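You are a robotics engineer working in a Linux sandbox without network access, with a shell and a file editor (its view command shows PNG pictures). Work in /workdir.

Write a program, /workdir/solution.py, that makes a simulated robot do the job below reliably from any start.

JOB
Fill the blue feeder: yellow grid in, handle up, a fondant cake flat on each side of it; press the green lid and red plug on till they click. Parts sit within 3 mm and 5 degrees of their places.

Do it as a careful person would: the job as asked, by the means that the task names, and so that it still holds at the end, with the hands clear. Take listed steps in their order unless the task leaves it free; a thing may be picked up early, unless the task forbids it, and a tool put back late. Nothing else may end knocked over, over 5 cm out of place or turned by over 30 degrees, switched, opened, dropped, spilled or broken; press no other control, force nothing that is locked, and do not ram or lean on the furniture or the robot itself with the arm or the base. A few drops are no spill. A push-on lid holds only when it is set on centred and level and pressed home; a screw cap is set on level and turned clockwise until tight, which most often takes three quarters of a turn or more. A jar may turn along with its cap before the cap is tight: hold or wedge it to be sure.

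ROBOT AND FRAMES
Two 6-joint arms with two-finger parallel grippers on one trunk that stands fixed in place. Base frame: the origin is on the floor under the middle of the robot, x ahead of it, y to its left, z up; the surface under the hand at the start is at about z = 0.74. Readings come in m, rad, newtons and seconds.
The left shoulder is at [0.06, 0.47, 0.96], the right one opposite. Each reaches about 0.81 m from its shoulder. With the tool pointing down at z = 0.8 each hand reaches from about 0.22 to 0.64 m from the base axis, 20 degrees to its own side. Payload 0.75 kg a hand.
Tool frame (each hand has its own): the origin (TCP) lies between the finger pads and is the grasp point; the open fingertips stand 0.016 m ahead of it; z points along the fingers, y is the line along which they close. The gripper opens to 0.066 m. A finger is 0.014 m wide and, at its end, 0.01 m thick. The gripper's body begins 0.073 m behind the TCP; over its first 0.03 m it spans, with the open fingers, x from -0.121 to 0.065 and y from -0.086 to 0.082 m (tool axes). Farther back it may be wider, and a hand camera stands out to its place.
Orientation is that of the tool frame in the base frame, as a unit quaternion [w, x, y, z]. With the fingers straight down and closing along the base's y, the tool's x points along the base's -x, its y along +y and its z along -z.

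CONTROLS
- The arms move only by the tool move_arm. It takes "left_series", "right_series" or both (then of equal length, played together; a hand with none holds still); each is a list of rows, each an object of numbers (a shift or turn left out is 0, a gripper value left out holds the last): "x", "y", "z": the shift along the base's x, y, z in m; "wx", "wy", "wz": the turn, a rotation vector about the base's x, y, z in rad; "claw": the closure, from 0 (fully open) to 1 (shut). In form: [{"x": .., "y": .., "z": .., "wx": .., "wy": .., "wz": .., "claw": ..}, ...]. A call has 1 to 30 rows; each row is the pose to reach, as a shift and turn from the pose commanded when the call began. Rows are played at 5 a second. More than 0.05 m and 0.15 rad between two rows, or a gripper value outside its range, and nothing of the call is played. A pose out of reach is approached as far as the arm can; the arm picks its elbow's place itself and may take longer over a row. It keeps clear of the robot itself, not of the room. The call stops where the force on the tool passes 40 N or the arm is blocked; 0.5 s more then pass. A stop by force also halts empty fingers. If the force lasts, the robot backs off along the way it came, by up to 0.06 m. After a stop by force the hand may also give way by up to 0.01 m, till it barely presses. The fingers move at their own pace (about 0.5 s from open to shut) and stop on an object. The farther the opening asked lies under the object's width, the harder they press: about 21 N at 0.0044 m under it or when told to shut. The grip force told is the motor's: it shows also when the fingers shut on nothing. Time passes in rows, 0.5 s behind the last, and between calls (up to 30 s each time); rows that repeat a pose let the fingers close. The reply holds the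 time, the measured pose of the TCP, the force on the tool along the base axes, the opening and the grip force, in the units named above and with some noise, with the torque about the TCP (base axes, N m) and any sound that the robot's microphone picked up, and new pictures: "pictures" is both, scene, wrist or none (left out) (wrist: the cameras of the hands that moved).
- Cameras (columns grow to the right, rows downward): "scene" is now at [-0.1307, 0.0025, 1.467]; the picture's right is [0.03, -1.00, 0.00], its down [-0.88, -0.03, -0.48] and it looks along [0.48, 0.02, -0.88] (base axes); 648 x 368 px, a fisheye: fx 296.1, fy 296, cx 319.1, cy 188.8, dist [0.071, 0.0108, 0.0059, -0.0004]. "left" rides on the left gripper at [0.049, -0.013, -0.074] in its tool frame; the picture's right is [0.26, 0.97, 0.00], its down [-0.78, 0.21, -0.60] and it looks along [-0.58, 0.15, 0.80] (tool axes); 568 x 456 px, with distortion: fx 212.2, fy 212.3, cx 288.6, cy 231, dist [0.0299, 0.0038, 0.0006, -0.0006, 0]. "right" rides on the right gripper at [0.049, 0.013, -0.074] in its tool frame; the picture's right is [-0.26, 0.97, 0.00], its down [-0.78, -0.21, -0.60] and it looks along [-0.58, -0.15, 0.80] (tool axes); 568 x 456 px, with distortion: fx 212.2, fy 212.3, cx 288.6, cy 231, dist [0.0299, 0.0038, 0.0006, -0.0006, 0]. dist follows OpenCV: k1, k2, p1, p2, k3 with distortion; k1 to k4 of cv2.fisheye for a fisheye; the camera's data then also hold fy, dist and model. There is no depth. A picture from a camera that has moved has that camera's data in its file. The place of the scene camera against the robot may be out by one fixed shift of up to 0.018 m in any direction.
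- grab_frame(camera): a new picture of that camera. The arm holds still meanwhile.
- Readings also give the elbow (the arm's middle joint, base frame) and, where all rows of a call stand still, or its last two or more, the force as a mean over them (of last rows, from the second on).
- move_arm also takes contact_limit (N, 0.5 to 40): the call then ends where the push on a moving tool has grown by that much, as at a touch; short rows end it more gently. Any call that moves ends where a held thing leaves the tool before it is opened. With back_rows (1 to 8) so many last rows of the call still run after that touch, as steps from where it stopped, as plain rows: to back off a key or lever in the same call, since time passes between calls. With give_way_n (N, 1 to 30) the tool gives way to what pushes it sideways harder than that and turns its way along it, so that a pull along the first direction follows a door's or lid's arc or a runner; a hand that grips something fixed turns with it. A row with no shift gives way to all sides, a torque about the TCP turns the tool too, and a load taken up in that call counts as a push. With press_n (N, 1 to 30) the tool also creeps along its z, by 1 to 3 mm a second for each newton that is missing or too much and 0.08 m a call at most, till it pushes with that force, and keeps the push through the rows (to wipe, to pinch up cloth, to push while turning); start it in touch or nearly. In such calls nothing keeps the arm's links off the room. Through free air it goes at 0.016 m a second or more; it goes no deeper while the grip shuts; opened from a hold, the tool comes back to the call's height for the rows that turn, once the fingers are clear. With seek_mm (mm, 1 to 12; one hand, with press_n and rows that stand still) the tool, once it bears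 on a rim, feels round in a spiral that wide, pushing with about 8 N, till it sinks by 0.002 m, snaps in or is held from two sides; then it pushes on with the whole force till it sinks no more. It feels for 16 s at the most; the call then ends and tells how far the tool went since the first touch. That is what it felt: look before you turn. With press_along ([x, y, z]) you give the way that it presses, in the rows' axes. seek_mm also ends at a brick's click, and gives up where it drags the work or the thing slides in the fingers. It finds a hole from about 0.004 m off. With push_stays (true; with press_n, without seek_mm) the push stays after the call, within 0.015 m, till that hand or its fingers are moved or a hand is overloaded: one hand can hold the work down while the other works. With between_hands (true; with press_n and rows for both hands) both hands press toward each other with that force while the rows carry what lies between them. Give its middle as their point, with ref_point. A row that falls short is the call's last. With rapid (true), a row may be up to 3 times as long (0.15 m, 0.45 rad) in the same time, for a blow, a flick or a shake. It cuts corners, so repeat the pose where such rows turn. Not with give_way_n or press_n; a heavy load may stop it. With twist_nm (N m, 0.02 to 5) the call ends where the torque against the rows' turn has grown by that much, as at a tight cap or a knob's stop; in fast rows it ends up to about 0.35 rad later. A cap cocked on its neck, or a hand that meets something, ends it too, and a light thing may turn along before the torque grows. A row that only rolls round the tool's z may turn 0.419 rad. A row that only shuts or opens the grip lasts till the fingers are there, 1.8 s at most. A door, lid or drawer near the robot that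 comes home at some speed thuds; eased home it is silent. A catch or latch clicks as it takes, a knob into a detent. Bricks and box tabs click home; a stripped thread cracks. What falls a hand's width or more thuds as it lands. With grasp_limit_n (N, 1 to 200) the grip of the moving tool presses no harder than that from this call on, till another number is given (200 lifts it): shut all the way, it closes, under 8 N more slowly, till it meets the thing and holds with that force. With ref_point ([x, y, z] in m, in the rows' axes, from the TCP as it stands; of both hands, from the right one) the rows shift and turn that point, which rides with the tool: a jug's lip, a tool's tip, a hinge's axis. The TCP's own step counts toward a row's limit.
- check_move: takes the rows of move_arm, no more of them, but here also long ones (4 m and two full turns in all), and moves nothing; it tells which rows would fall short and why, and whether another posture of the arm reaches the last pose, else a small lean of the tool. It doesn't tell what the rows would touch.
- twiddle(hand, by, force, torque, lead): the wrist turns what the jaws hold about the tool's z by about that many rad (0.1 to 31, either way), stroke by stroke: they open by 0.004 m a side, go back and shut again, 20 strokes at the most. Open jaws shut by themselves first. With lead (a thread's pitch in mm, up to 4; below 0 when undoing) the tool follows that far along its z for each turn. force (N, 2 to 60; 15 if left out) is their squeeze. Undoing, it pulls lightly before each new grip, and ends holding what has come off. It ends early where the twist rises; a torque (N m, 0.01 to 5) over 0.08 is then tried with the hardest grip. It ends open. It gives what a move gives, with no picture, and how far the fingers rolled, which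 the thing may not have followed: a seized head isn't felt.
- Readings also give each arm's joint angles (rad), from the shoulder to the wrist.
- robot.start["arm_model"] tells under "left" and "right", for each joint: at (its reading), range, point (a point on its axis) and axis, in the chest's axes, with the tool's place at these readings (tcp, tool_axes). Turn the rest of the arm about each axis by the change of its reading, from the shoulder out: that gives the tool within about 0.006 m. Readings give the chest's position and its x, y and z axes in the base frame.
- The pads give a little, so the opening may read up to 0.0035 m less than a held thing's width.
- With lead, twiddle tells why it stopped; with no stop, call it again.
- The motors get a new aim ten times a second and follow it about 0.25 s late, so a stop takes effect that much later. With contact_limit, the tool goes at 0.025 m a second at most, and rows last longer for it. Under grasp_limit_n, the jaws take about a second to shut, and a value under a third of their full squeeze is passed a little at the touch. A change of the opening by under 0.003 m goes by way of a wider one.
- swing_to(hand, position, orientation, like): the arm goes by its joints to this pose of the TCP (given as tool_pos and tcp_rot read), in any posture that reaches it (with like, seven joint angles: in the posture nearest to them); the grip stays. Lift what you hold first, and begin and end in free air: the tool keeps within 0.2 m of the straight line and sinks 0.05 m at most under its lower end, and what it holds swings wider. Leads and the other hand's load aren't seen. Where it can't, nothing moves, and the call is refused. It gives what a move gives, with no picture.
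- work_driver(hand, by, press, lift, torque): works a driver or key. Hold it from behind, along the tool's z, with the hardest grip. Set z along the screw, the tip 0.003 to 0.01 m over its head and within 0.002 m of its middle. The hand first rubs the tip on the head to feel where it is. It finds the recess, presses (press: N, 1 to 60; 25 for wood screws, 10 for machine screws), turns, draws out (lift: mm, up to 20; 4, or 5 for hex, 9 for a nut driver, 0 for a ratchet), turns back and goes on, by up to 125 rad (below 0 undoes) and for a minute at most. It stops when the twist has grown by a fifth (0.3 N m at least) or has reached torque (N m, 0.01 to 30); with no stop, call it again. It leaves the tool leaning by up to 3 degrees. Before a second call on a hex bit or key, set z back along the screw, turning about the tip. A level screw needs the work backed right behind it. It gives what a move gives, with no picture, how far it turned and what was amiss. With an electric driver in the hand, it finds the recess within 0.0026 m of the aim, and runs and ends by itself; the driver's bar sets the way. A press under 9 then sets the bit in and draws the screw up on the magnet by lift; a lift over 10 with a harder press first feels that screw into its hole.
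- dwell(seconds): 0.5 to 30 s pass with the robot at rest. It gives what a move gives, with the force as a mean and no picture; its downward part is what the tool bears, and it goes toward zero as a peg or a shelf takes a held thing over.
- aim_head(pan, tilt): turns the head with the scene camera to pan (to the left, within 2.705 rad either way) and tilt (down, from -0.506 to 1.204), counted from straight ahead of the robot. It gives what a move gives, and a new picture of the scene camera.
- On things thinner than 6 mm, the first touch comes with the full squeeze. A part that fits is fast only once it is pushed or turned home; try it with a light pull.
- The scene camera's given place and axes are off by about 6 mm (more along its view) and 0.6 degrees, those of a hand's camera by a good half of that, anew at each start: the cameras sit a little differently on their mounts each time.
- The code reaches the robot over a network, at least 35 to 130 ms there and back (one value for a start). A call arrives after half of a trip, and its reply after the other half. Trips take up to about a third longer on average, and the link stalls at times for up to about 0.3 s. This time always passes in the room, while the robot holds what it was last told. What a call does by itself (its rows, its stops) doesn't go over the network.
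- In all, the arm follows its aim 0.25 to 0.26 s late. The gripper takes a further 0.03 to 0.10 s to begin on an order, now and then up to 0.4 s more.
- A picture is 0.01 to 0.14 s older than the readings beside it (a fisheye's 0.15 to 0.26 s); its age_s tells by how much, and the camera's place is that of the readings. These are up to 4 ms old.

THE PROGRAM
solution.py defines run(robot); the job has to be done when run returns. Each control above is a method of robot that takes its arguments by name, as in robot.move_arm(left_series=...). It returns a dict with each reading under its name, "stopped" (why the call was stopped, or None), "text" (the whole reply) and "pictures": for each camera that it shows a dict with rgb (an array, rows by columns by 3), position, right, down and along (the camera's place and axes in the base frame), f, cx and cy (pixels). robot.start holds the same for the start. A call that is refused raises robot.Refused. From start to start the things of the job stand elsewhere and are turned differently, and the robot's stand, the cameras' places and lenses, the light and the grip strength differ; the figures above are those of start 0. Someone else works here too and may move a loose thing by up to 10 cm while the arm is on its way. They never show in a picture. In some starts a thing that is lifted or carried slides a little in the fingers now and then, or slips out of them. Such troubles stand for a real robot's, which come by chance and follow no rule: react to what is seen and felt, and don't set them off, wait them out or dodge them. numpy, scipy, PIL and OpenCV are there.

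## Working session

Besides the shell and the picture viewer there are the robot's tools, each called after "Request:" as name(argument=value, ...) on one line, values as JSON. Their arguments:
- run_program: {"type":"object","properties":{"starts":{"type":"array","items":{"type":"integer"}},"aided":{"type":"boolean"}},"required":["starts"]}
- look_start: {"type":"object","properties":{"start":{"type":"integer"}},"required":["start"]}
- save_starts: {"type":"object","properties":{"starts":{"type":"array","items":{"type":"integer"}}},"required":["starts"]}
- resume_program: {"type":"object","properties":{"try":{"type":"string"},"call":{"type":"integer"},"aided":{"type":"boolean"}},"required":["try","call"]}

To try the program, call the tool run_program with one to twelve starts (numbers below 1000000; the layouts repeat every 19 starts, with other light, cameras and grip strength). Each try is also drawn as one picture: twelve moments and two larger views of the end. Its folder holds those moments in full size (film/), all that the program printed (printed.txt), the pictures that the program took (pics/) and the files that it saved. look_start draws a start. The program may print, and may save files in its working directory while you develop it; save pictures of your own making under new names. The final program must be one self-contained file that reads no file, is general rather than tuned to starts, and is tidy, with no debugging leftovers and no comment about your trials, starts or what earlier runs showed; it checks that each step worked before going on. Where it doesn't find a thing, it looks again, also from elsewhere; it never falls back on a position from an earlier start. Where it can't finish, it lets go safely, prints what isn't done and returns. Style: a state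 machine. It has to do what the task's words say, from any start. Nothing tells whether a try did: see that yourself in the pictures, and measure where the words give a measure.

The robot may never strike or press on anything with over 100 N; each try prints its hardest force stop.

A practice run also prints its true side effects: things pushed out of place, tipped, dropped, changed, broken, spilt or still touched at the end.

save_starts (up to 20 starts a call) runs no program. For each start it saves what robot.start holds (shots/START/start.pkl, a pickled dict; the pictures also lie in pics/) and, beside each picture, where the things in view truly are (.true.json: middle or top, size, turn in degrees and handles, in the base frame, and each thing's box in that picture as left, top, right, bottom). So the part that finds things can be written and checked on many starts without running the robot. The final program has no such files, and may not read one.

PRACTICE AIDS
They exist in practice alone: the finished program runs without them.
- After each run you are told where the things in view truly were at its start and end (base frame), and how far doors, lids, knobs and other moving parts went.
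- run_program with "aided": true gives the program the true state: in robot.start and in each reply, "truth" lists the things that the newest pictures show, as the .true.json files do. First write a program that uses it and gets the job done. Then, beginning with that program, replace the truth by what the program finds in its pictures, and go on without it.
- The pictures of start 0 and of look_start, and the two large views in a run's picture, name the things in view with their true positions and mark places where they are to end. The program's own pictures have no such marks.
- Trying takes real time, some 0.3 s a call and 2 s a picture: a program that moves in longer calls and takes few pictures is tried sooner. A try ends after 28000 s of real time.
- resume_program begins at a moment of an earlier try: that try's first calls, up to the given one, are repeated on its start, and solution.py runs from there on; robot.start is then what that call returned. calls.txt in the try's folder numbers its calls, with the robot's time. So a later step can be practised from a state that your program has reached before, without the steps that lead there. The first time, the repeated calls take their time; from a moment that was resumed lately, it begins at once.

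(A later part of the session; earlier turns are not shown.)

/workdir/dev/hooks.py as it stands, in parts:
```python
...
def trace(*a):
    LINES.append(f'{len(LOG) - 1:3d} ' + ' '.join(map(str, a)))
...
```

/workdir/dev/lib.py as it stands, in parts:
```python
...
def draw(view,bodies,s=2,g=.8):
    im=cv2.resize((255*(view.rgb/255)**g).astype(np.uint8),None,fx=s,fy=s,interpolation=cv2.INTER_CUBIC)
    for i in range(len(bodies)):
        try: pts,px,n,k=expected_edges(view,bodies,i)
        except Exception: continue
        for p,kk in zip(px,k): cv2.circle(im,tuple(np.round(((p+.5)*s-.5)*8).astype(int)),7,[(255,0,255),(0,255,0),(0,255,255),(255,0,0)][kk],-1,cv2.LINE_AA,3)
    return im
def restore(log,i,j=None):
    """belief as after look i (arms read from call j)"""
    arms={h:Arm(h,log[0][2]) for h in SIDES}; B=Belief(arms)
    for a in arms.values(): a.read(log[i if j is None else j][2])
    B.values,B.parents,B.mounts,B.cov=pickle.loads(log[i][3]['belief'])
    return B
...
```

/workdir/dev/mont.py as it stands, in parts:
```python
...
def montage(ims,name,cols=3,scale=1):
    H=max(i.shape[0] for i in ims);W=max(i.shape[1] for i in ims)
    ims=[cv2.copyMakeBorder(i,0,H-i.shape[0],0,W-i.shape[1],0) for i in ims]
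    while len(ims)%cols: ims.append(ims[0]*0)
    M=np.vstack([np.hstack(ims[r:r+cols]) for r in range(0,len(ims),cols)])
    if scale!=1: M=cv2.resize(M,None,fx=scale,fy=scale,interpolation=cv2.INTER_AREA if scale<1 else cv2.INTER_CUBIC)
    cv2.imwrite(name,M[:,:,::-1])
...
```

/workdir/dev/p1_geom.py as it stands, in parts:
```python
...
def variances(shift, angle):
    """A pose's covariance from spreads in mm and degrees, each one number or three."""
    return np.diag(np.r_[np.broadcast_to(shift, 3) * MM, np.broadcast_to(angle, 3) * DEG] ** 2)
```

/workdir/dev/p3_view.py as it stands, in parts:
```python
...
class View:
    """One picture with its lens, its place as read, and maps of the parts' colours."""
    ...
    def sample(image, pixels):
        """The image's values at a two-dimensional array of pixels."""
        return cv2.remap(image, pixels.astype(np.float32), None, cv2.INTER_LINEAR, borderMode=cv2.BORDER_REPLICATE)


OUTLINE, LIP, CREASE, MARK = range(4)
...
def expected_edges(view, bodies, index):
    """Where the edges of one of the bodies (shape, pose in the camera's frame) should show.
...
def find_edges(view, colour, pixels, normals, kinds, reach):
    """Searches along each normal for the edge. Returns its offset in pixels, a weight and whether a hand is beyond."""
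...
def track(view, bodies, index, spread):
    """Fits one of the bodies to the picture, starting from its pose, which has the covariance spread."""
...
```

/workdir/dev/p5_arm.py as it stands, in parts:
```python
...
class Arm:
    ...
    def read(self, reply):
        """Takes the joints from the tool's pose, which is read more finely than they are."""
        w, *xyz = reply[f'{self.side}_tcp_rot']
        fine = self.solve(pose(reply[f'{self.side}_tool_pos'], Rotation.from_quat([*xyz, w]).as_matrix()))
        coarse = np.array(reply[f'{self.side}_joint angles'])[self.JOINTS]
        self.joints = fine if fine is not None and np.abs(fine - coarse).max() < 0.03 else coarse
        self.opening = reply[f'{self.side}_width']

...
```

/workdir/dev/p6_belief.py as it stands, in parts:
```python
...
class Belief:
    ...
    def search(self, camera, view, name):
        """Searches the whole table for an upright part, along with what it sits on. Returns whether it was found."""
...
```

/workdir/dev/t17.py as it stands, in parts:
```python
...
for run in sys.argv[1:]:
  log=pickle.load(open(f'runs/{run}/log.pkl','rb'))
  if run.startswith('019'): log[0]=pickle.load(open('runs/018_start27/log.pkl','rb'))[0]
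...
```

Request:
run_program(starts=[82,79,80,83], aided=true)

```text
start 82: the program ran to its end; ended at 720 s after 348 calls; force stops 0; side effects: none; picture: runs/028_start82/film.png
truly, at the start (base frame, m): fondant feeder middle [0.391, 0.103, 0.767], turned -104.0 degrees; bee grid middle [0.381, 0.271, 0.762], turned -89.0 degrees; fondant cake middle [0.414, 0.38, 0.759], turned -171.0 degrees; fondant cake middle [0.522, 0.236, 0.759], turned -88.0 degrees; feeder lid middle [0.426, -0.051, 0.754], turned -88.0 degrees; vent plug middle [0.33, -0.16, 0.751], turned -42.0 degrees; silicone spatula middle [0.61, 0.41, 0.746], turned -86.0 degrees; marker pen middle [0.58, 0.18, 0.749], turned -82.0 degrees; kitchen scale middle [0.39, -0.285, 0.749], turned -90.0 degrees; kitchen scale tare button middle [0.314, -0.34, 0.759], slid to -0.0 (shut 0.0, open 0.002); bottom wax paper sheet middle [0.662, -0.147, 0.74]; middle wax paper sheet middle [0.663, -0.145, 0.741]; top wax paper sheet middle [0.664, -0.143, 0.741]; opened carton front flap middle [0.838, 0.167, 0.985], turned to -0.0 degrees (shut 0.0, open 150.0)
truly, at the end (base frame, m): fondant feeder middle [0.388, 0.104, 0.767], turned -105.0 degrees; feeder lid middle [0.388, 0.104, 0.8], turned -105.0 degrees; vent plug middle [0.388, 0.104, 0.817], turned -166.0 degrees; kitchen scale tare button middle [0.314, -0.34, 0.759], slid to -0.0 (shut 0.0, open 0.002); kitchen scale middle [0.39, -0.285, 0.749], turned -90.0 degrees; wire bow middle [0.598, 0.75, 0.75], turned -90.0 degrees; silicone spatula middle [0.61, 0.41, 0.746], turned -86.0 degrees
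truly, parts that move: kitchen scale tare button slides from 0 (shut) to 2 (open) mm: -0 at the start, -0 to -0 on the way, -0 at the end; opened carton front flap turns from 0 (shut) to 150 (open) degrees: -0 at the start, -0 to -0 on the way, -0 at the end; opened carton left flap turns from 0 (shut) to 150 (open) degrees: -0 at the start, -0 to -0 on the way, -0 at the end; opened carton right flap turns from 0 (shut) to 150 (open) degrees: -0 at the start, -0 to -0 on the way, -0 at the end; opened carton torn flap turns from 0 (shut) to 150 (open) degrees: -0 at the start, -0 to -0 on the way, -0 at the end; opened carton back flap turns from 0 (shut) to 150 (open) degrees: -0 at the start, -0 to -0 on the way, -0 at the end
carry: dropped for the test
carry: dropped for the test
carry: dropped for the test
reach: the second cake isn't where it was
reach: the second cake isn't where it was
lower: dropped for the test
lower: dropped for the test
The feeder is filled and shut.
t 719.4  grid [1.2 0.8 0.8 -0.2 0.2 -0.1] TRUE 0.7 1.2 z767 yaw0 feeder [391, 104, 767];  first cake [1.7 0.2 -0.0 -0.1 -0.0 0.5] TRUE 1.0 0.7 z766 yaw1 feeder [391, 104, 767];  first cake [1.0 1.1 -0.0 -0.0 -0.0 0.1] TRUE -0.5 2.4 z766 yaw0 feeder [391, 104, 767];  second cake [-0.1 -0.4 -0.1 0.0 -0.0 0.5] TRUE -0.5 -0.7 z766 yaw0 feeder [390, 103, 767];  lid [-0.5 0.5 1.0 -0.3 -0.1 -0.1] TRUE 0.0 0.0 z800 yaw0 feeder [389, 104, 767];  plug [-0.1 0.0 -0.8 -0.1 0.2 -0.0] TRUE 0.0 0.0 z817 yaw-61 feeder [388, 104, 800]

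start 79: the program ran to its end; ended at 625 s after 308 calls; force stops 0; side effects: none; picture: runs/028_start79/film.png
truly, at the start (base frame, m): fondant feeder middle [0.383, -0.11, 0.767], turned -90.0 degrees; bee grid middle [0.432, 0.067, 0.762], turned 0.0 degrees; fondant cake middle [0.394, 0.173, 0.759], turned 2.0 degrees; fondant cake middle [0.4, 0.311, 0.759], turned -171.0 degrees; feeder lid middle [0.382, -0.25, 0.754], turned -93.0 degrees; vent plug middle [0.46, -0.363, 0.751], turned -169.0 degrees; marker pen middle [0.58, -0.02, 0.749], turned -82.0 degrees; silicone spatula middle [0.61, 0.21, 0.746], turned -86.0 degrees; kitchen scale middle [0.39, -0.485, 0.749], turned -90.0 degrees; kitchen scale tare button middle [0.314, -0.54, 0.759], slid to -0.0 (shut 0.0, open 0.002); top wax paper sheet middle [0.664, -0.343, 0.741]
truly, at the end (base frame, m): fondant feeder middle [0.38, -0.116, 0.767], turned -90.0 degrees; feeder lid middle [0.38, -0.116, 0.8], turned -90.0 degrees; vent plug middle [0.38, -0.116, 0.817], turned -112.0 degrees; kitchen scale tare button middle [0.314, -0.54, 0.759], slid to -0.0 (shut 0.0, open 0.002); kitchen scale middle [0.39, -0.485, 0.749], turned -90.0 degrees; wire bow middle [0.598, 0.55, 0.75], turned -90.0 degrees
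truly, parts that move: kitchen scale tare button slides from 0 (shut) to 2 (open) mm: -0 at the start, -0 to -0 on the way, -0 at the end; opened carton front flap turns from 0 (shut) to 150 (open) degrees: -0 at the start, -0 to -0 on the way, -0 at the end; opened carton left flap turns from 0 (shut) to 150 (open) degrees: -0 at the start, -0 to -0 on the way, -0 at the end
carry: dropped for the test
align: dropped for the test
carry: dropped for the test
lower: dropped for the test
lower: dropped for the test
The feeder is filled and shut.
t 625.3  grid [0.5 -0.1 0.5 0.1 0.0 0.1] TRUE 0.0 0.0 z767 yaw0 feeder [383, -113, 767];  first cake [0.8 3.0 -0.3 -0.0 -0.0 0.5] TRUE 1.0 2.5 z766 yaw1 feeder [383, -113, 767];  first cake [0.5 0.4 -0.4 -0.1 -0.1 0.3] TRUE 1.0 0.5 z766 yaw0 feeder [383, -113, 767];  second cake [1.8 -0.2 -0.2 0.0 -0.0 0.1] TRUE 3.0 -0.5 z766 yaw0 feeder [383, -113, 767];  second cake [0.3 -0.1 -0.2 -0.0 0.0 -0.2] TRUE 1.0 -0.5 z766 yaw0 feeder [383, -113, 767];  lid [-0.1 -0.6 1.1 0.4 -0.0 0.2] TRUE 0.0 0.0 z800 yaw0 feeder [382, -113, 767];  plug [0.0 -0.2 -1.0 0.2 -0.1 0.0] TRUE 0.0 0.0 z817 yaw-23 feeder [380, -116, 800]

start 80: the program ran to its end; ended at 544 s after 248 calls; force stops 0; side effects: none; picture: runs/028_start80/film.png
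truly, at the start (base frame, m): fondant feeder middle [0.419, 0.012, 0.767], turned -93.0 degrees; bee grid middle [0.523, 0.155, 0.762], turned -90.0 degrees; fondant cake middle [0.42, 0.362, 0.759], turned 105.0 degrees; fondant cake middle [0.562, 0.28, 0.759], turned 105.0 degrees; feeder lid middle [0.464, -0.129, 0.754], turned -90.0 degrees; vent plug middle [0.427, -0.232, 0.751], turned -2.0 degrees; kitchen scale middle [0.44, -0.385, 0.749], turned -90.0 degrees; marker pen middle [0.63, 0.08, 0.749], turned -82.0 degrees; kitchen scale tare button middle [0.364, -0.44, 0.759], slid to -0.0 (shut 0.0, open 0.002)
truly, at the end (base frame, m): fondant feeder middle [0.418, 0.01, 0.767], turned -90.0 degrees; feeder lid middle [0.418, 0.01, 0.8], turned -90.0 degrees; vent plug middle [0.418, 0.01, 0.817], turned 152.0 degrees; kitchen scale tare button middle [0.364, -0.44, 0.759], slid to -0.0 (shut 0.0, open 0.002); kitchen scale middle [0.44, -0.385, 0.749], turned -90.0 degrees; wire bow middle [0.648, 0.65, 0.75], turned -90.0 degrees
truly, parts that move: kitchen scale tare button slides from 0 (shut) to 2 (open) mm: -0 at the start, -0 to -0 on the way, -0 at the end; opened carton front flap turns from 0 (shut) to 150 (open) degrees: -0 at the start, -0 to -0 on the way, -0 at the end; opened carton left flap turns from 0 (shut) to 150 (open) degrees: -0 at the start, -0 to -0 on the way, -0 at the end
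lower: dropped for the test
align: dropped for the test
carry: dropped for the test
lower: dropped for the test
lower: dropped for the test
The feeder is filled and shut.
t 544.1  grid [0.6 -0.1 0.6 0.1 -0.1 -0.1] TRUE 1.0 0.1 z767 yaw0 feeder [419, 12, 767];  first cake [1.1 2.2 -0.4 0.0 0.1 0.4] TRUE 1.2 2.6 z766 yaw-0 feeder [419, 12, 767];  first cake [0.0 0.5 -0.2 0.0 -0.0 0.7] TRUE -0.7 0.5 z766 yaw1 feeder [419, 12, 767];  second cake [1.4 -0.3 -0.3 0.1 0.0 -0.5] TRUE 0.6 0.5 z766 yaw-1 feeder [419, 12, 767];  lid [0.7 0.4 0.8 -0.3 -0.2 0.3] TRUE 0.0 0.0 z800 yaw0 feeder [418, 10, 767];  plug [-0.1 -0.1 0.2 -0.3 0.2 0.0] TRUE 0.0 0.0 z818 yaw63 feeder [418, 10, 800];  plug [-0.0 -0.1 -0.6 -0.5 0.2 0.0] TRUE 0.0 0.0 z817 yaw63 feeder [418, 10, 800]

start 83: the program ran to its end; ended at 592 s after 260 calls; force stops 0; side effects: none; picture: runs/028_start83/film.png
truly, at the start (base frame, m): fondant feeder middle [0.438, 0.093, 0.767], turned -94.0 degrees; bee grid middle [0.52, 0.274, 0.762], turned -99.0 degrees; fondant cake middle [0.374, 0.357, 0.759], turned 3.0 degrees; fondant cake middle [0.517, 0.387, 0.759], turned 10.0 degrees; feeder lid middle [0.432, -0.049, 0.754], turned -92.0 degrees; vent plug middle [0.412, -0.159, 0.751], turned 69.0 degrees; kitchen scale middle [0.44, -0.285, 0.749], turned -90.0 degrees; kitchen scale tare button middle [0.364, -0.34, 0.759], slid to -0.0 (shut 0.0, open 0.002); marker pen middle [0.63, 0.18, 0.749], turned -82.0 degrees; silicone spatula middle [0.66, 0.41, 0.746], turned -86.0 degrees; bottom wax paper sheet middle [0.712, -0.147, 0.74]; middle wax paper sheet middle [0.713, -0.145, 0.741]; top wax paper sheet middle [0.714, -0.143, 0.741]
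truly, at the end (base frame, m): fondant feeder middle [0.436, 0.094, 0.767], turned -96.0 degrees; feeder lid middle [0.436, 0.094, 0.8], turned -95.0 degrees; vent plug middle [0.436, 0.094, 0.817], turned -34.0 degrees; kitchen scale tare button middle [0.364, -0.34, 0.759], slid to -0.0 (shut 0.0, open 0.002); kitchen scale middle [0.44, -0.285, 0.749], turned -90.0 degrees; wire bow middle [0.648, 0.75, 0.75], turned -90.0 degrees; silicone spatula middle [0.66, 0.41, 0.746], turned -86.0 degrees
truly, parts that move: kitchen scale tare button slides from 0 (shut) to 2 (open) mm: -0 at the start, -0 to -0 on the way, -0 at the end; opened carton front flap turns from 0 (shut) to 150 (open) degrees: -0 at the start, -0 to -0 on the way, -0 at the end; opened carton left flap turns from 0 (shut) to 150 (open) degrees: -0 at the start, -0 to -0 on the way, -0 at the end
lower: dropped for the test
carry: dropped for the test
align: dropped for the test
lower: dropped for the test
lower: dropped for the test
The feeder is filled and shut.
t 591.6  grid [-1.1 0.1 1.3 -0.1 -0.8 0.0] TRUE 0.0 0.0 z767 yaw0 feeder [438, 93, 767];  first cake [0.5 0.3 -0.1 0.0 0.1 -0.1] TRUE 0.2 0.4 z766 yaw0 feeder [438, 93, 767];  second cake [-1.0 -2.5 -0.1 0.0 -0.0 -1.9] TRUE -1.0 -2.5 z766 yaw-2 feeder [438, 92, 767];  second cake [-1.0 -0.4 -0.2 0.0 0.0 -1.3] TRUE -0.2 -0.4 z766 yaw-1 feeder [438, 92, 767];  lid [0.1 -0.2 -0.4 -0.8 0.2 -0.2] TRUE 0.0 0.0 z800 yaw1 feeder [436, 94, 767];  plug [0.1 -0.1 0.3 0.2 -0.2 -0.0] TRUE 0.0 0.0 z818 yaw62 feeder [436, 94, 800];  plug [-0.0 0.1 -0.7 0.4 -0.1 -0.0] TRUE 0.0 0.0 z817 yaw61 feeder [436, 94, 800]
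```

```bash
cd /workdir; awk '/DROP second/{p=1} p' runs/028_start82/trace.txt | cut -c1-230 | head -60
```

```text
187    DROP second cake late 22 29
189 TROUBLE dropped for the test
189 == recover second cake
190 == locate second cake
192    see r:feed 0.96/240/11  s:feed 0.80/201/0  l:feed 0.85/243/8
193    see second cake[417.4 217.8 -0.2 0.1 -0.1 166.0]1.48  second cake[405.5 199.2 32.1 16.1 120.7 120.5]0.75  second cake[414.3 235.9 31.7 -13.0 -117.6 121.0]0.77  second cake[417.5 220.8 -0.1 0.7 -8.6 165.8]1.26  second cake[4
193    searched ['left', 'right', 'scene'] missing [] EST [417. 218. 759.] tilt 0 TRUE [(408, 213, 759, 0), (419, 96, 766, 0)]
193 == choose second cake
193 plan second cake left 1.8 tilt 0 skew 0 seating 0
193 == approach second cake
196    see l:seco 0.80/79/2
196 == reach second cake
198    see l:seco 0.45/45/-1  l!:seco 0.40/40/-1  l:seco 0.45/45/-1
198 TROUBLE the second cake isn't where it was
198 == recover second cake
199 == locate second cake
201    see r:feed 0.91/231/2  s:feed 0.79/191/1  l:feed 0.93/173/3
202    see second cake[417.4 218.1 -0.1 -0.0 -0.0 166.5]1.52  second cake[417.5 217.8 -0.0 -0.0 -0.0 166.3]1.51  second cake[422.4 237.8 17.5 -13.4 -119.6 119.8]1.01  second cake[413.4 200.6 18.0 15.5 121.3 119.5]1.27  second cake
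202    searched ['left', 'right', 'scene'] missing [] EST [417. 218. 759.] tilt 0 TRUE [(408, 213, 759, 0), (419, 96, 766, 0)]
202 == choose second cake
202 plan second cake left 1.7 tilt 0 skew 0 seating 0
202 == approach second cake
205    see l:seco 0.80/79/2
205 == reach second cake
207    see l:seco 0.54/53/-1  l!:seco 0.55/54/-1  l:seco 0.54/53/-1
207 TROUBLE the second cake isn't where it was
207 == recover second cake
208 == locate second cake
210    see r:feed 0.96/244/4  s:feed 0.78/187/1  l:feed 0.89/171/4
211    see second cake[417.3 218.6 -0.1 -0.0 -0.0 166.7]1.50  second cake[417.4 218.2 -0.1 -0.0 -0.0 166.5]1.51  second cake[413.2 200.9 18.4 15.6 122.3 118.9]1.30  second cake[422.1 238.1 17.3 -12.9 -118.5 120.7]1.29  second cake
211    searched ['left', 'right', 'scene'] missing [] EST [417. 218. 759.] tilt 0 TRUE [(408, 213, 759, 0), (419, 96, 766, 0)]
211 == choose second cake
211 plan second cake left 1.7 tilt 0 skew 0 seating 0
211 == approach second cake
214    see l:seco 0.80/79/2
214 == reach second cake
216    see l:seco 0.55/54/3
219    steer 0.4/9 0.5/6 0.2/1 [-0.1 0.3 1.5 0.0 -0.1 -0.1]
220    see l:seco 0.65/65/2
220    grip error [-0.1 0.1 0.7 -0.1 -0.1 -0.2]
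220 == grasp second cake
221    width 0.0419
223    see l:seco 0.63/56/1
223    in hand [-0.5 0.2 0.1 -0.2 -0.3 -0.3]
223 == carry second cake
225    see r:feed 0.89/243/1  s:feed 0.86/204/1  l:feed 0.78/45/1
227    see l:seco 0.73/62/0  r:seco 0.87/78/2  r:feed 0.97/227/3  s:seco 0.55/77/0  s:feed 0.90/157/0  l:feed 0.60/61/1
227    offset [2.1 2.8 74.0 2.5 -0.6 -0.2] in hand [-0.4 0.1 -0.1 -0.2 0.3 -0.3] TRUE 2.0 2.0 z839 yaw0 feeder [390, 103, 767]
227 == align second cake
231    steer 0.8/8 0.2/4 0.3/3 0.2/0 [-0.2 -0.0 0.4 -0.2 -0.5 -0.2]
232    see l:seco 0.71/63/1  r:seco 0.74/79/1  r:feed 0.97/210/3  s:seco 0.32/51/-1  s:feed 0.89/138/1  l:feed 0.69/118/1
232    offset [-0.0 -0.1 54.6 -0.6 0.0 -0.3] in hand [-0.3 0.1 -0.2 -0.1 0.3 -0.2] TRUE 0.3 0.5 z820 yaw0 feeder [390, 103, 767]
232 == lower_cake second cake
241    steer 0.3/32 0.6/29 0.3/25 0.2/21 0.6/17 1.5/14 0.8/9 1.8/5 2.7/-0 0.5/1 [-0.2 -0.5 0.6 -0.5 -0.3 0.2]
242    see l:seco 0.88/69/1  r:seco 0.65/63/2  r:feed 0.94/205/3  s:seco 0.31/17/-1  s:feed 0.75/108/0  l:feed 0.75/131/2
242    offset [-0.5 -0.3 23.9 -0.4 0.2 0.2] in hand [-0.3 0.2 -0.2 -0.1 0.4 -0.3] TRUE -0.5 -0.7 z789 yaw0 feeder [390, 103, 767]
242    tips 5.3 off 0.7
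242 == release second cake
244 == check second cake
245    see r:feed 0.95/255/2  r:seco 0.88/71/0  s:feed 0.71/151/1  s:seco 0.81/46/1  l:feed 0.58/159/1  l:seco 0.75/81/2
```

```bash
cd /workdir && cat dev/ov.py; python3 dev/ov.py 028_start82 196,198,216,220 l; sed -n 1,205p dev/p3_view.py
```

```text
exec(open('/workdir/dev/lib.py').read())
# usage: ov.py run calls(comma) [cams] [crop px] [scale]
log=pickle.load(open(f'runs/{sys.argv[1]}/log.pkl','rb'))
cams=sys.argv[3] if len(sys.argv)>3 else 'lrs'
ims=[]
for i in map(int,sys.argv[2].split(',')):
    name,kw,rep,ex=log[i]
    for c,p in (rep.get('pictures') or {}).items():
        if c[0] not in cams: continue
        v=View(p); b=ex.get('bodies',{}).get(c,[]); bodies=[(SHAPES[n],q) for n,q in b]
        s=4 if c=='scene' else 1.5
        if 'raw' in sys.argv: bodies=[]
        im=draw(v,bodies,s)
        pts=[v.project(q[:3,3]) for n,q in b if n==ex['names'][0]]
        cx,cy=(pts[0]*s if pts else np.array(im.shape[1::-1])/2)
        W,H=620,520
        x0=int(np.clip(cx-W/2,0,im.shape[1]-W)); y0=int(np.clip(cy-H/2,0,im.shape[0]-H))
        ims.append(lab(im[y0:y0+H,x0:x0+W],f'{i}{c}'))
montage(ims,'my/a.png',3)

# ------------------------------------------------------------------ pictures

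def ramp(value, low, high):
    return np.clip((value - low) / (high - low), 0, 1)


class View:
    """One picture with its lens, its place as read, and maps of the parts' colours."""

    def __init__(self, picture, white=None):
        self.rgb = picture['rgb'].astype(np.float32)
        self.size = np.array(self.rgb.shape[1::-1])
        self.focal = np.array([picture['f'], picture['fy']])
        self.centre = np.array([picture['cx'], picture['cy']])
        self.dist = np.asarray(picture['dist'], float)
        self.fisheye = picture['model'] == 'fisheye'
        axes = np.c_[picture['right'], picture['down'], picture['along']]
        self.read_pose = pose(picture['position'], orthonormal(axes))
        self.smooth = cv2.GaussianBlur(self.rgb, (0, 0), 0.7)
        self.white = self._table_tint() if white is None else white
        red, green, blue = np.moveaxis(np.log(self.smooth / self.white + 10), 2, 0)
        self.light = green
        self.cream = 2 * green - red - blue
        self.maps = {
            'blue': ramp(np.minimum(blue - red, 2 * (blue - green)), 0.12, 0.26),
            'green': ramp(np.minimum(green - red, green - blue), 0.08, 0.22),
            'yellow': ramp(green - blue - 2 * np.maximum(red - green - 0.2, 0), 0.3, 0.6) * ramp(red - green, -0.15, 0),
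            'red': ramp(red - green - np.maximum(green - blue, 0), 0.25, 0.5),
        }
        grey = 1 - np.max(list(self.maps.values()), axis=0)
        self.dark = grey * ramp(-green, -np.log(72), -np.log(55))
        self.maps['cream'] = self.maps['pale'] = grey * (1 - self.dark)
        self.maps['black'] = grey * ramp(-green, -np.log(110), -np.log(80))

    def _table_tint(self):
        pixels = self.smooth[::3, ::3].reshape(-1, 3)
        pale = pixels[(pixels.min(1) > 80) & (pixels.max(1) < 245) & (pixels.min(1) > 0.66 * pixels.max(1))]
        return np.median(pale / pale[:, 1:2], axis=0).astype(np.float32) if len(pale) > 50 else np.ones(3, np.float32)

    def _distort(self, xy):
        square = (xy ** 2).sum(-1, keepdims=True)
        if self.fisheye:
            radius = np.sqrt(square) + 1e-12
            angle = np.arctan(radius)
            return xy / radius * angle * (1 + sum(k * angle ** (2 * i + 2) for i, k in enumerate(self.dist)))
        k1, k2, p1, p2, k3 = self.dist
        square = np.minimum(square, 5.0)
        x, y = xy[..., :1], xy[..., 1:]
        skew = np.concatenate([2 * p1 * x * y + p2 * (square + 2 * x * x),
                               p1 * (square + 2 * y * y) + 2 * p2 * x * y], -1)
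        return xy * (1 + square * (k1 + square * (k2 + square * k3))) + skew

    def project(self, points):
        """Pixels of points given in the camera's frame; far outside for what lies behind it."""
        depth = points[..., 2:]
        pixels = self._distort(points[..., :2] / np.maximum(depth, 1e-3)) * self.focal + self.centre
        return np.where(depth > 5 * MM, pixels, -1e3)

    def rays(self, pixels):
        goal = (np.asarray(pixels, float) - self.centre) / self.focal
        xy = goal.copy()
        for _ in range(25 if self.fisheye else 8):
            xy = xy * (np.linalg.norm(goal, axis=-1, keepdims=True) + 1e-9) / (
                np.linalg.norm(self._distort(xy), axis=-1, keepdims=True) + 1e-9)
        xy = xy + (not self.fisheye) * (goal - self._distort(xy))
        return unit(np.concatenate([xy, np.ones_like(xy[..., :1])], -1))

    def inside(self, pixels, margin=0):
        return ((pixels >= margin) & (pixels <= self.size - 1 - margin)).all(-1)

    @staticmethod
    def sample(image, pixels):
        """The image's values at a two-dimensional array of pixels."""
        return cv2.remap(image, pixels.astype(np.float32), None, cv2.INTER_LINEAR, borderMode=cv2.BORDER_REPLICATE)


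OUTLINE, LIP, CREASE, MARK = range(4)
Sighting = collections.namedtuple('Sighting', 'place information pull edges support')


def first_hits(bodies, rays):
    """For rays from the camera: depth, index of the body met (-1 for none) and its face."""
    depth, body, face = np.full(len(rays), np.inf), np.full(len(rays), -1), np.zeros(len(rays), int)
    for index, (shape, place) in enumerate(bodies):
        d, f = shape.hit(inverse(place)[:3, 3], rays @ place[:3, :3])
        nearer = d < depth
        depth[nearer], body[nearer], face[nearer] = d[nearer], index, f[nearer]
    return depth, body, face


def expected_edges(view, bodies, index):
    """Where the edges of one of the bodies (shape, pose in the camera's frame) should show.

    Returns points in the body's frame, their pixels, outward normals in the picture and kinds.
    """
    shape, place = bodies[index]
    eye = inverse(place)[:3, 3]
    rows = shape.edges(eye)
    rows = rows[view.inside(view.project(apply(place, rows[:, :3])), 5)]
    points, tangent, a, b = (rows[:, i:i + 3] for i in (0, 3, 6, 9))
    rounding, gap, mark = rows[:, 12:13], rows[:, 13], rows[:, 13] > 0
    sight = unit(points - eye)
    depth = np.linalg.norm(points - eye, axis=1)
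    across = unit(np.cross(tangent, sight))
    across *= np.where((across * np.where(mark[:, None], a, a + b)).sum(1) < 0, -1, 1)[:, None]
    probes = np.vstack([unit(sight + across * offset / view.focal[0]) for offset in (-2.5, -0.1, 0.1, 2.5)])
    depths, met, faces = (found.reshape(4, -1) for found in first_hits(bodies, probes @ place[:3, :3].T))
    body_in, body_0, body_1, body_out = met
    face_in, face_0, face_1, face_out = faces
    nearest = depths[1:3].min(0)
    shows = (nearest > depth - 1.5 * MM) & (body_0 == index) & (body_in == index)
    shows &= np.abs((sight * tangent).sum(1)) < 0.97
    outline = ~mark & (body_1 != index) & (body_out != index)
    within = (body_1 == index) & (body_out == index) & (face_in == face_0) & (face_out == face_1)
    crease = ~mark & within & (face_0 != face_1) & (nearest < depth + 3 * MM)
    resolved = gap * (across * a).sum(1) * view.focal[0] / depth > 3.5
    facing = ((sight * a).sum(1) < 0) & ((sight * b).sum(1) < 0)
    lip = ~mark & ~facing & (gap * sight[:, 2] * view.focal[0] / depth > 1)
    keep = shows & (outline | lip | crease | (resolved & within & ((sight * b).sum(1) < -0.35)))
    points = points + rounding * (np.where(facing[:, None], unit(a + b), across) - a - b)
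    points, tangent, across = points[keep], tangent[keep], across[keep]
    pixels = view.project(apply(place, points))
    along = unit(view.project(apply(place, points + tangent * 1e-4)) - pixels)
    normals = along[:, ::-1] * [1, -1]
    normals *= np.sign((normals * (view.project(apply(place, points + across * 1e-4)) - pixels)).sum(1))[:, None]
    return points, pixels, normals, np.select([lip, outline, mark], [LIP, OUTLINE, MARK], CREASE)[keep]


def find_edges(view, colour, pixels, normals, kinds, reach):
    """Searches along each normal for the edge. Returns its offset in pixels, a weight and whether a hand is beyond."""
    pad = 5
    offsets = np.arange(-2 * reach - pad, 2 * reach + pad + 1) / 2
    line = pixels[:, None] + normals[:, None] * offsets[:, None]
    aside = normals[:, None, ::-1] * [1, -1]
    profile = sum(view.sample(view.smooth, line + aside * shift) for shift in (-1, 0, 1)) / 3
    own, dark = view.sample(view.maps[colour], line), view.sample(view.dark, line)
    count = len(offsets) - 2 * pad

    def at(values, shift):
        return values[:, pad + shift:pad + shift + count]

    slope = np.gradient(profile, axis=1) * 2
    strength = np.linalg.norm(slope, axis=2)
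    peak = (at(strength, 0) >= at(strength, -1)) & (at(strength, 0) > at(strength, 1))
    inner, outer = at(own, -4), at(own, 4)
    if colour == 'cream':
        tint = view.sample(view.cream, line)
        fits = inner * np.maximum(1 - outer, ramp(at(tint, -5) - at(tint, 5), 0.0, 0.04))
    elif colour == 'pale':
        dark = 0 * dark
        fits = inner * ramp(at(profile[..., 2], -5) / (at(profile[..., 2], 5) + 1), 1.15, 1.5)
    else:
        beyond = [view.sample(view.maps[colour], at(line, 0) + normals[:, None] * reach * part)
                  for part in ((0.2, 0.35, 0.5) if reach > 6 else ())]
        fits = inner * (1 - np.max([outer, *beyond], axis=0))
    falling = inner * np.maximum(at(slope[..., 0] + slope[..., 1], 0) < 0, 1 - outer)
    brightness = own * profile[..., 2] + 1
    lit = ramp(at(brightness, -3) / brightness.max(1, keepdims=True), 0.45, 0.7)
    fits = np.choose(kinds[:, None], [fits, falling * lit, inner * outer, falling])
    fits = fits * view.inside(at(line, 0), 3) * ramp(at(strength, 0), 1.5, 5.0)
    score = peak * fits * np.minimum(at(strength, 0), 25) ** 0.5 * np.exp(-0.7 * (offsets[pad:-pad] / reach) ** 2)
    best, rows = score.argmax(1), np.arange(len(pixels))
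    before, middle, after = (at(strength, shift)[rows, best] for shift in (-1, 0, 1))
    fine = np.clip(0.5 * (after - before) / np.maximum(2 * middle - before - after, 1e-6), -0.5, 0.5)
    weight = (score[rows, best] > 0) * ramp(fits[rows, best], 0.3, 0.7)
    return offsets[pad:-pad][best] + fine / 2, weight, at(dark, 5)[rows, best]


def edge_slopes(view, place, points, normals):
    """Pixels of a body's points, and how they move along the normals as its pose is nudged."""
    seen = apply(place, points)
    pixels = view.project(seen)
    by_shift = np.stack([((view.project(seen + axis * 1e-5) - pixels) * normals).sum(1) / 1e-5
                         for axis in np.eye(3)], 1)
    return pixels, np.c_[by_shift, np.cross(seen - place[:3, 3], by_shift)]


def fit_pose(view, place, prior, spread, points, targets, normals, weights, reach):
    """Robustly moves a pose so that its points fall on the edges found. Also returns the information."""
    stiffness = np.linalg.inv(spread)
    for _ in range(4):
        pixels, slopes = edge_slopes(view, place, points, normals)
        misses = ((pixels - targets) * normals).sum(1)
        weighted = slopes.T * weights / (1 + (misses / (reach / 4)) ** 2) * min(1, 3 / reach) ** 2
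        information, pull = weighted @ slopes, weighted @ misses
        step = -np.linalg.solve(information + stiffness, pull + stiffness @ difference(place, prior))
        place = nudged(place, step)
    return place, information, pull + information @ step, misses


def spill(view, shape, place):
    """How much of a part's colour shows close round its outline, against how much shows within it."""
    rows, columns = np.nonzero(view.maps[shape.colour][::2, ::2] > 0.95)
    eye, rays = inverse(place)[:3, 3], view.rays(np.c_[columns, rows][::1 + len(rows) // 3000] * 2) @ place[:3, :3]
    half = np.array([shape.half_length, shape.half_width, shape.height / 2])

    def meets(margin):
        ends = [(UP * half + sign * (half + margin) - eye) / (rays + 1e-12) for sign in (-1, 1)]
        return np.maximum(*ends).min(1) > np.minimum(*ends).max(1).clip(0)

    within = meets(4 * MM + 2 * np.linalg.norm(eye) / view.focal[0])
    return (meets(np.array([45, 45, 0]) * MM) & ~within).sum() / (within.sum() + 10)
```

View /workdir/my/a.png

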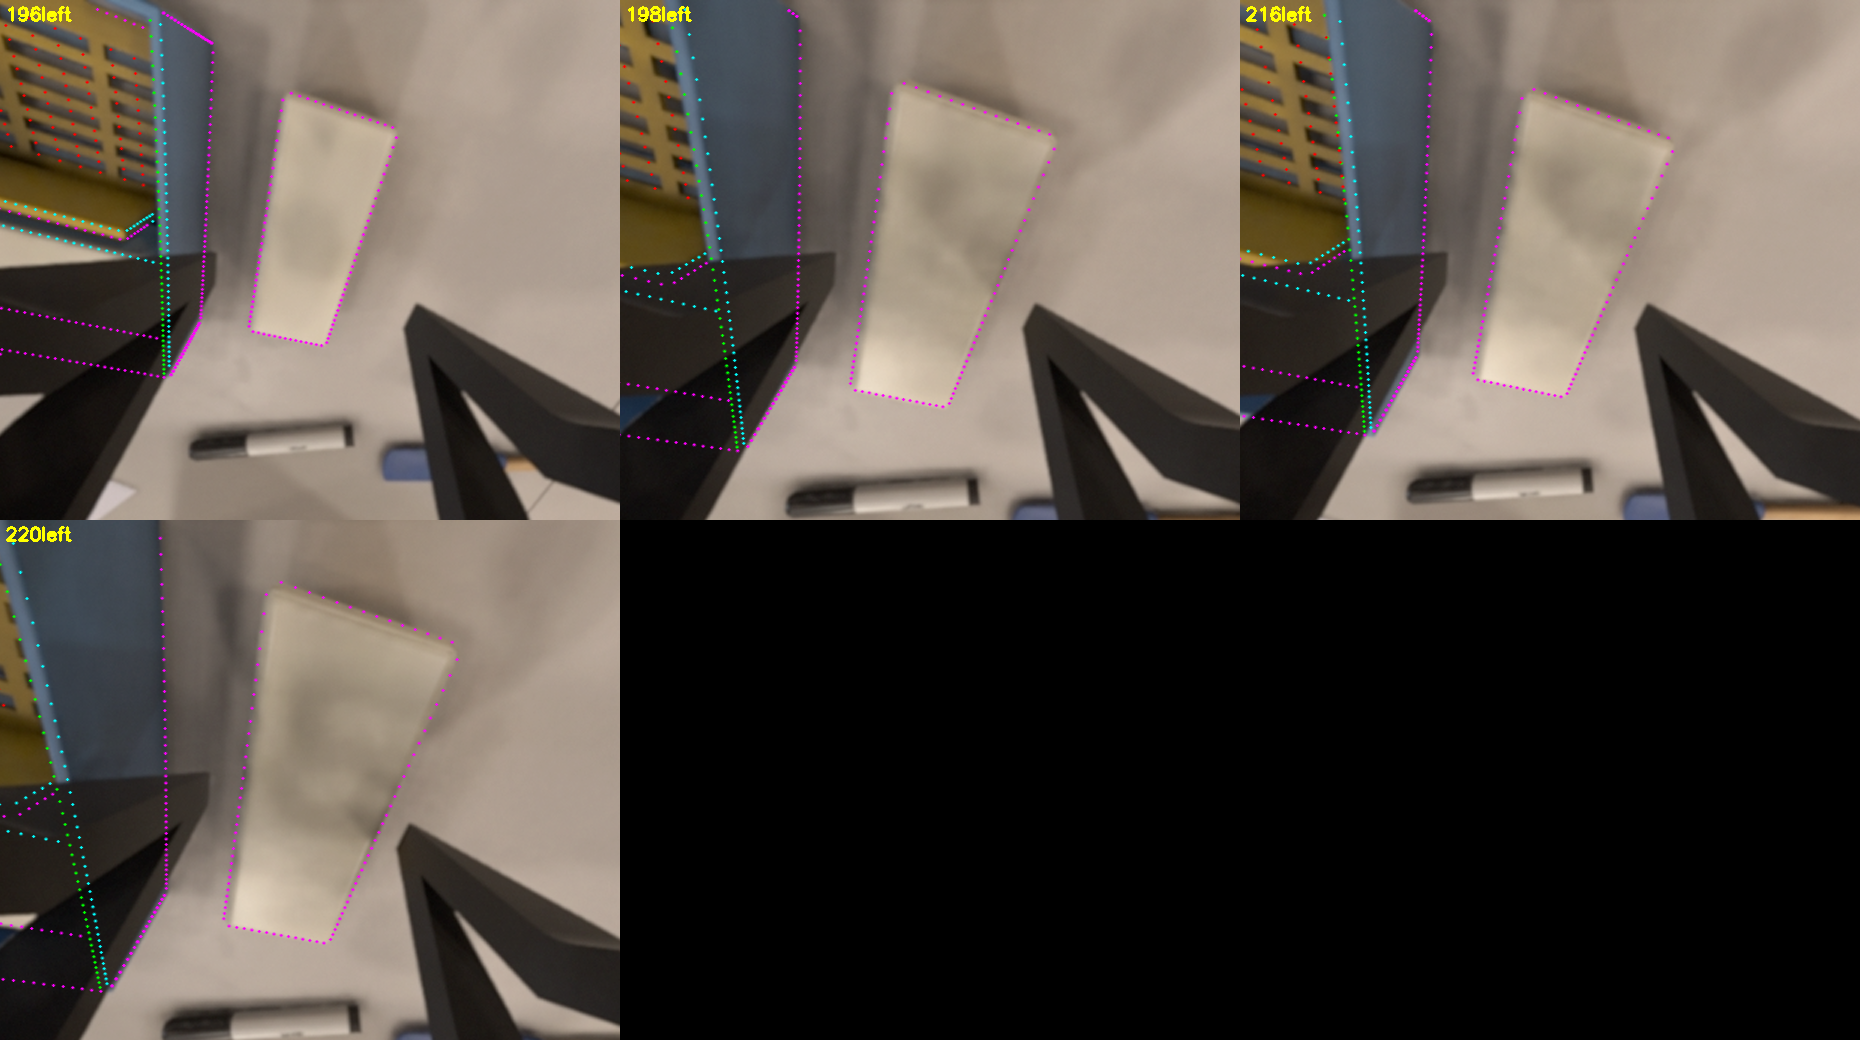

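```bash
cd /workdir && cat > dev/t19.py <<'E'
import glob,re,collections,numpy as np
S=collections.defaultdict(list)
for f in sorted(glob.glob('runs/02[2-9]*/trace.txt')+glob.glob('runs/0[3-9]*/trace.txt')):
    state=None
    for l in open(f):
        m=re.search(r'== (\S+) (.*)',l)
        if m: state=m.group(1); part=m.group(2).strip()
        if ' see ' in l and state in('approach','reach','grasp'):
            v=[float(x) for x in re.findall(r':\w+ ?\s(\d\.\d\d)/',l)]
            if v: S[part[-4:],state].append((max(v),f.split('/')[1],l.split()[0]))
for k,v in S.items():
    v.sort(); print(k,len(v),np.percentile([a[0] for a in v],[0,2,5,10,25,50]).round(2),v[:9])
E
python3 dev/t19.py
```

```text
('grid', 'approach') 35 [0.82 0.88 0.94 0.96 0.97 0.98] [(0.82, '025_start71', '8'), (0.91, '024_start59', '9'), (0.95, '024_start68', '7'), (0.96, '022_start58', '7'), (0.96, '025_start71', '11'), (0.96, '028_start82', '35'), (0.97, '022_start58', '9'), (0.97, '022_start75', '14'), (0.97, '024_start67', '9')]
('grid', 'reach') 64 [0.86 0.86 0.87 0.91 0.93 0.96] [(0.86, '024_start59', '21'), (0.86, '025_start65', '20'), (0.86, '027_start79', '43'), (0.87, '024_start65', '20'), (0.87, '028_start79', '44'), (0.88, '024_start72', '24'), (0.91, '022_start75', '26'), (0.92, '024_start68', '18'), (0.92, '027_start79', '19')]
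('grid', 'grasp') 32 [0.84 0.88 0.91 0.91 0.94 0.97] [(0.84, '027_start79', '46'), (0.9, '028_start79', '47'), (0.91, '022_start75', '29'), (0.91, '025_start65', '23'), (0.92, '024_start65', '23'), (0.93, '024_start70', '21'), (0.93, '024_start72', '27'), (0.93, '027_start79', '22'), (0.94, '022_start58', '23')]
('cake', 'approach') 77 [0.31 0.32 0.32 0.61 0.8  0.86] [(0.31, '027_start82', '177'), (0.31, '027_start82', '189'), (0.32, '022_start64', '87'), (0.32, '027_start82', '167'), (0.32, '027_start82', '183'), (0.38, '027_start82', '200'), (0.38, '027_start82', '206'), (0.58, '027_start82', '231'), (0.63, '027_start82', '217')]
('cake', 'reach') 139 [0.34 0.53 0.59 0.65 0.7  0.76] [(0.34, '027_start82', '233'), (0.44, '027_start82', '224'), (0.45, '028_start82', '198'), (0.55, '028_start82', '207'), (0.55, '028_start82', '216'), (0.58, '027_start80', '114'), (0.59, '025_start65', '99'), (0.59, '027_start82', '219'), (0.6, '028_start83', '49')]
('cake', 'grasp') 66 [0.51 0.63 0.65 0.72 0.75 0.8 ] [(0.51, '024_start73', '61'), (0.63, '024_start74', '64'), (0.63, '027_start83', '79'), (0.63, '028_start82', '223'), (0.7, '025_start65', '66'), (0.7, '027_start82', '110'), (0.71, '027_start82', '89'), (0.72, '024_start65', '60'), (0.72, '027_start83', '57')]
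('lid', 'approach') 44 [0.04 0.55 0.68 0.76 0.8  0.86] [(0.04, '026_start78', '9'), (0.63, '026_start84', '8'), (0.68, '023_start66', '8'), (0.69, '026_start78', '36'), (0.76, '023_start43', '24'), (0.76, '025_start65', '133'), (0.76, '028_start83', '151'), (0.78, '024_start72', '148'), (0.79, '024_start72', '146')]
('lid', 'reach') 84 [0.39 0.62 0.65 0.68 0.72 0.76] [(0.39, '023_start66', '15'), (0.61, '023_start66', '10'), (0.63, '026_start78', '38'), (0.63, '026_start78', '45'), (0.65, '023_start66', '28'), (0.65, '024_start73', '128'), (0.68, '022_start57', '138'), (0.68, '026_start84', '10'), (0.68, '028_start82', '258')]
('lid', 'grasp') 38 [0.5  0.57 0.61 0.63 0.69 0.76] [(0.5, '026_start78', '25'), (0.6, '022_start58', '168'), (0.61, '026_start78', '48'), (0.62, '024_start73', '139'), (0.64, '023_start66', '31'), (0.66, '023_start43', '37'), (0.67, '027_start77', '174'), (0.69, '023_start66', '60'), (0.69, '025_start65', '146')]
('plug', 'approach') 71 [0.   0.34 0.5  0.62 0.88 0.89] [(0.0, '027_start77', '195'), (0.32, '027_start80', '242'), (0.36, '027_start83', '287'), (0.47, '027_start83', '233'), (0.52, '027_start83', '243'), (0.52, '027_start83', '276'), (0.61, '027_start83', '257'), (0.62, '023_start41', '217'), (0.62, '027_start79', '321')]
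('plug', 'reach') 119 [0.   0.47 0.58 0.81 0.86 0.89] [(0.0, '022_start75', '249'), (0.44, '027_start83', '245'), (0.45, '027_start79', '323'), (0.5, '027_start83', '305'), (0.52, '027_start83', '265'), (0.55, '027_start83', '259'), (0.58, '023_start41', '219'), (0.63, '023_start66', '332'), (0.66, '023_start41', '224')]
('plug', 'grasp') 53 [0.59 0.62 0.66 0.7  0.78 0.83] [(0.59, '023_start66', '306'), (0.62, '023_start66', '335'), (0.62, '024_start67', '220'), (0.69, '024_start70', '174'), (0.69, '024_start71', '218'), (0.7, '023_start41', '123'), (0.7, '023_start41', '227'), (0.71, '024_start69', '181'), (0.72, '025_start71', '203')]
```

```bash
cd /workdir && cat > dev/ov3.py <<'E'
exec(open('/workdir/dev/lib.py').read())
# usage: ov3.py run:call:cam ... ; marks matched (green) and unmatched (red) and uncounted (blue) samples of the first name
ims=[]
for a in sys.argv[1:]:
    run,i,cam=a.split(':')[:3]; i=int(i)
    log=pickle.load(open(f'runs/{run}/log.pkl','rb')); name,kw,rep,ex=log[i]
    c=[c for c in rep['pictures'] if c[0]==cam][0]
    v=View(rep['pictures'][c],View(log[0][2]['pictures'][c]).white); B=restore(log,i); B.lost=set(ex['lost'])
    part=ex['names'][int((a.split(':')+['0'])[3])]
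    names,bodies=B.bodies(c); k=names.index(part)
    s=track(v,bodies,k,variances(1,1)); bodies[k]=bodies[k][0],s.place
    pts,px,n,kinds=expected_edges(v,bodies,k); off,w,hid=find_edges(v,bodies[k][0].colour,px,n,kinds,2)
    cov=v.sample(v.dark,px[:,None]+n[:,None]*[[-2.5],[2.5]]).max(1)>.5; cov|=v.sample(v.maps['black'],(px-2.5*n)[:,None])[:,0]>.5
    sc=1.35; im=draw(v,[],sc)
    for p,o,ww,cc,kk in zip(px,off,w,cov,kinds):
        col=(80,80,255) if cc or kk==CREASE else (0,255,0) if ww>.3 and abs(o)<1 else (255,255,0) if ww>.3 else (255,0,0)
        cv2.circle(im,tuple(np.round(((p+.5)*sc-.5)*8).astype(int)),10,col,-1,cv2.LINE_AA,3)
    ims.append(lab(im[:600,70:710],f'{a} {s.support:.2f}'))
montage(ims,'my/a.png',3)
E
python3 dev/ov3.py 024_start73:61:l 026_start78:25:r 023_start66:15:l 028_start82:198:l 022_start58:168:r 027_start80:114:l; sed -n 1,40p runs/023_start66/trace.txt | cut -c1-200 | grep -A3 -B3 "^ 15"
```

```text
  8 == reach lid
 10    see l:lid 0.61/112/1
 14    steer 0.8/12 0.7/7 0.8/4 0.6/-2 [0.5 0.8 -1.5 0.3 -0.3 0.1]
 15    see l:lid 0.39/74/-1  l!:lid 0.39/74/-1  l:lid 0.39/74/-1
 15 TROUBLE the lid isn't where it was
 15 == recover lid
 16 == choose lid
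 17    see 
 17    searched ['left', 'right', 'scene'] missing [] EST [ 406. -102.  754.] tilt 0 TRUE [(412, -104, 754, 0)]
```

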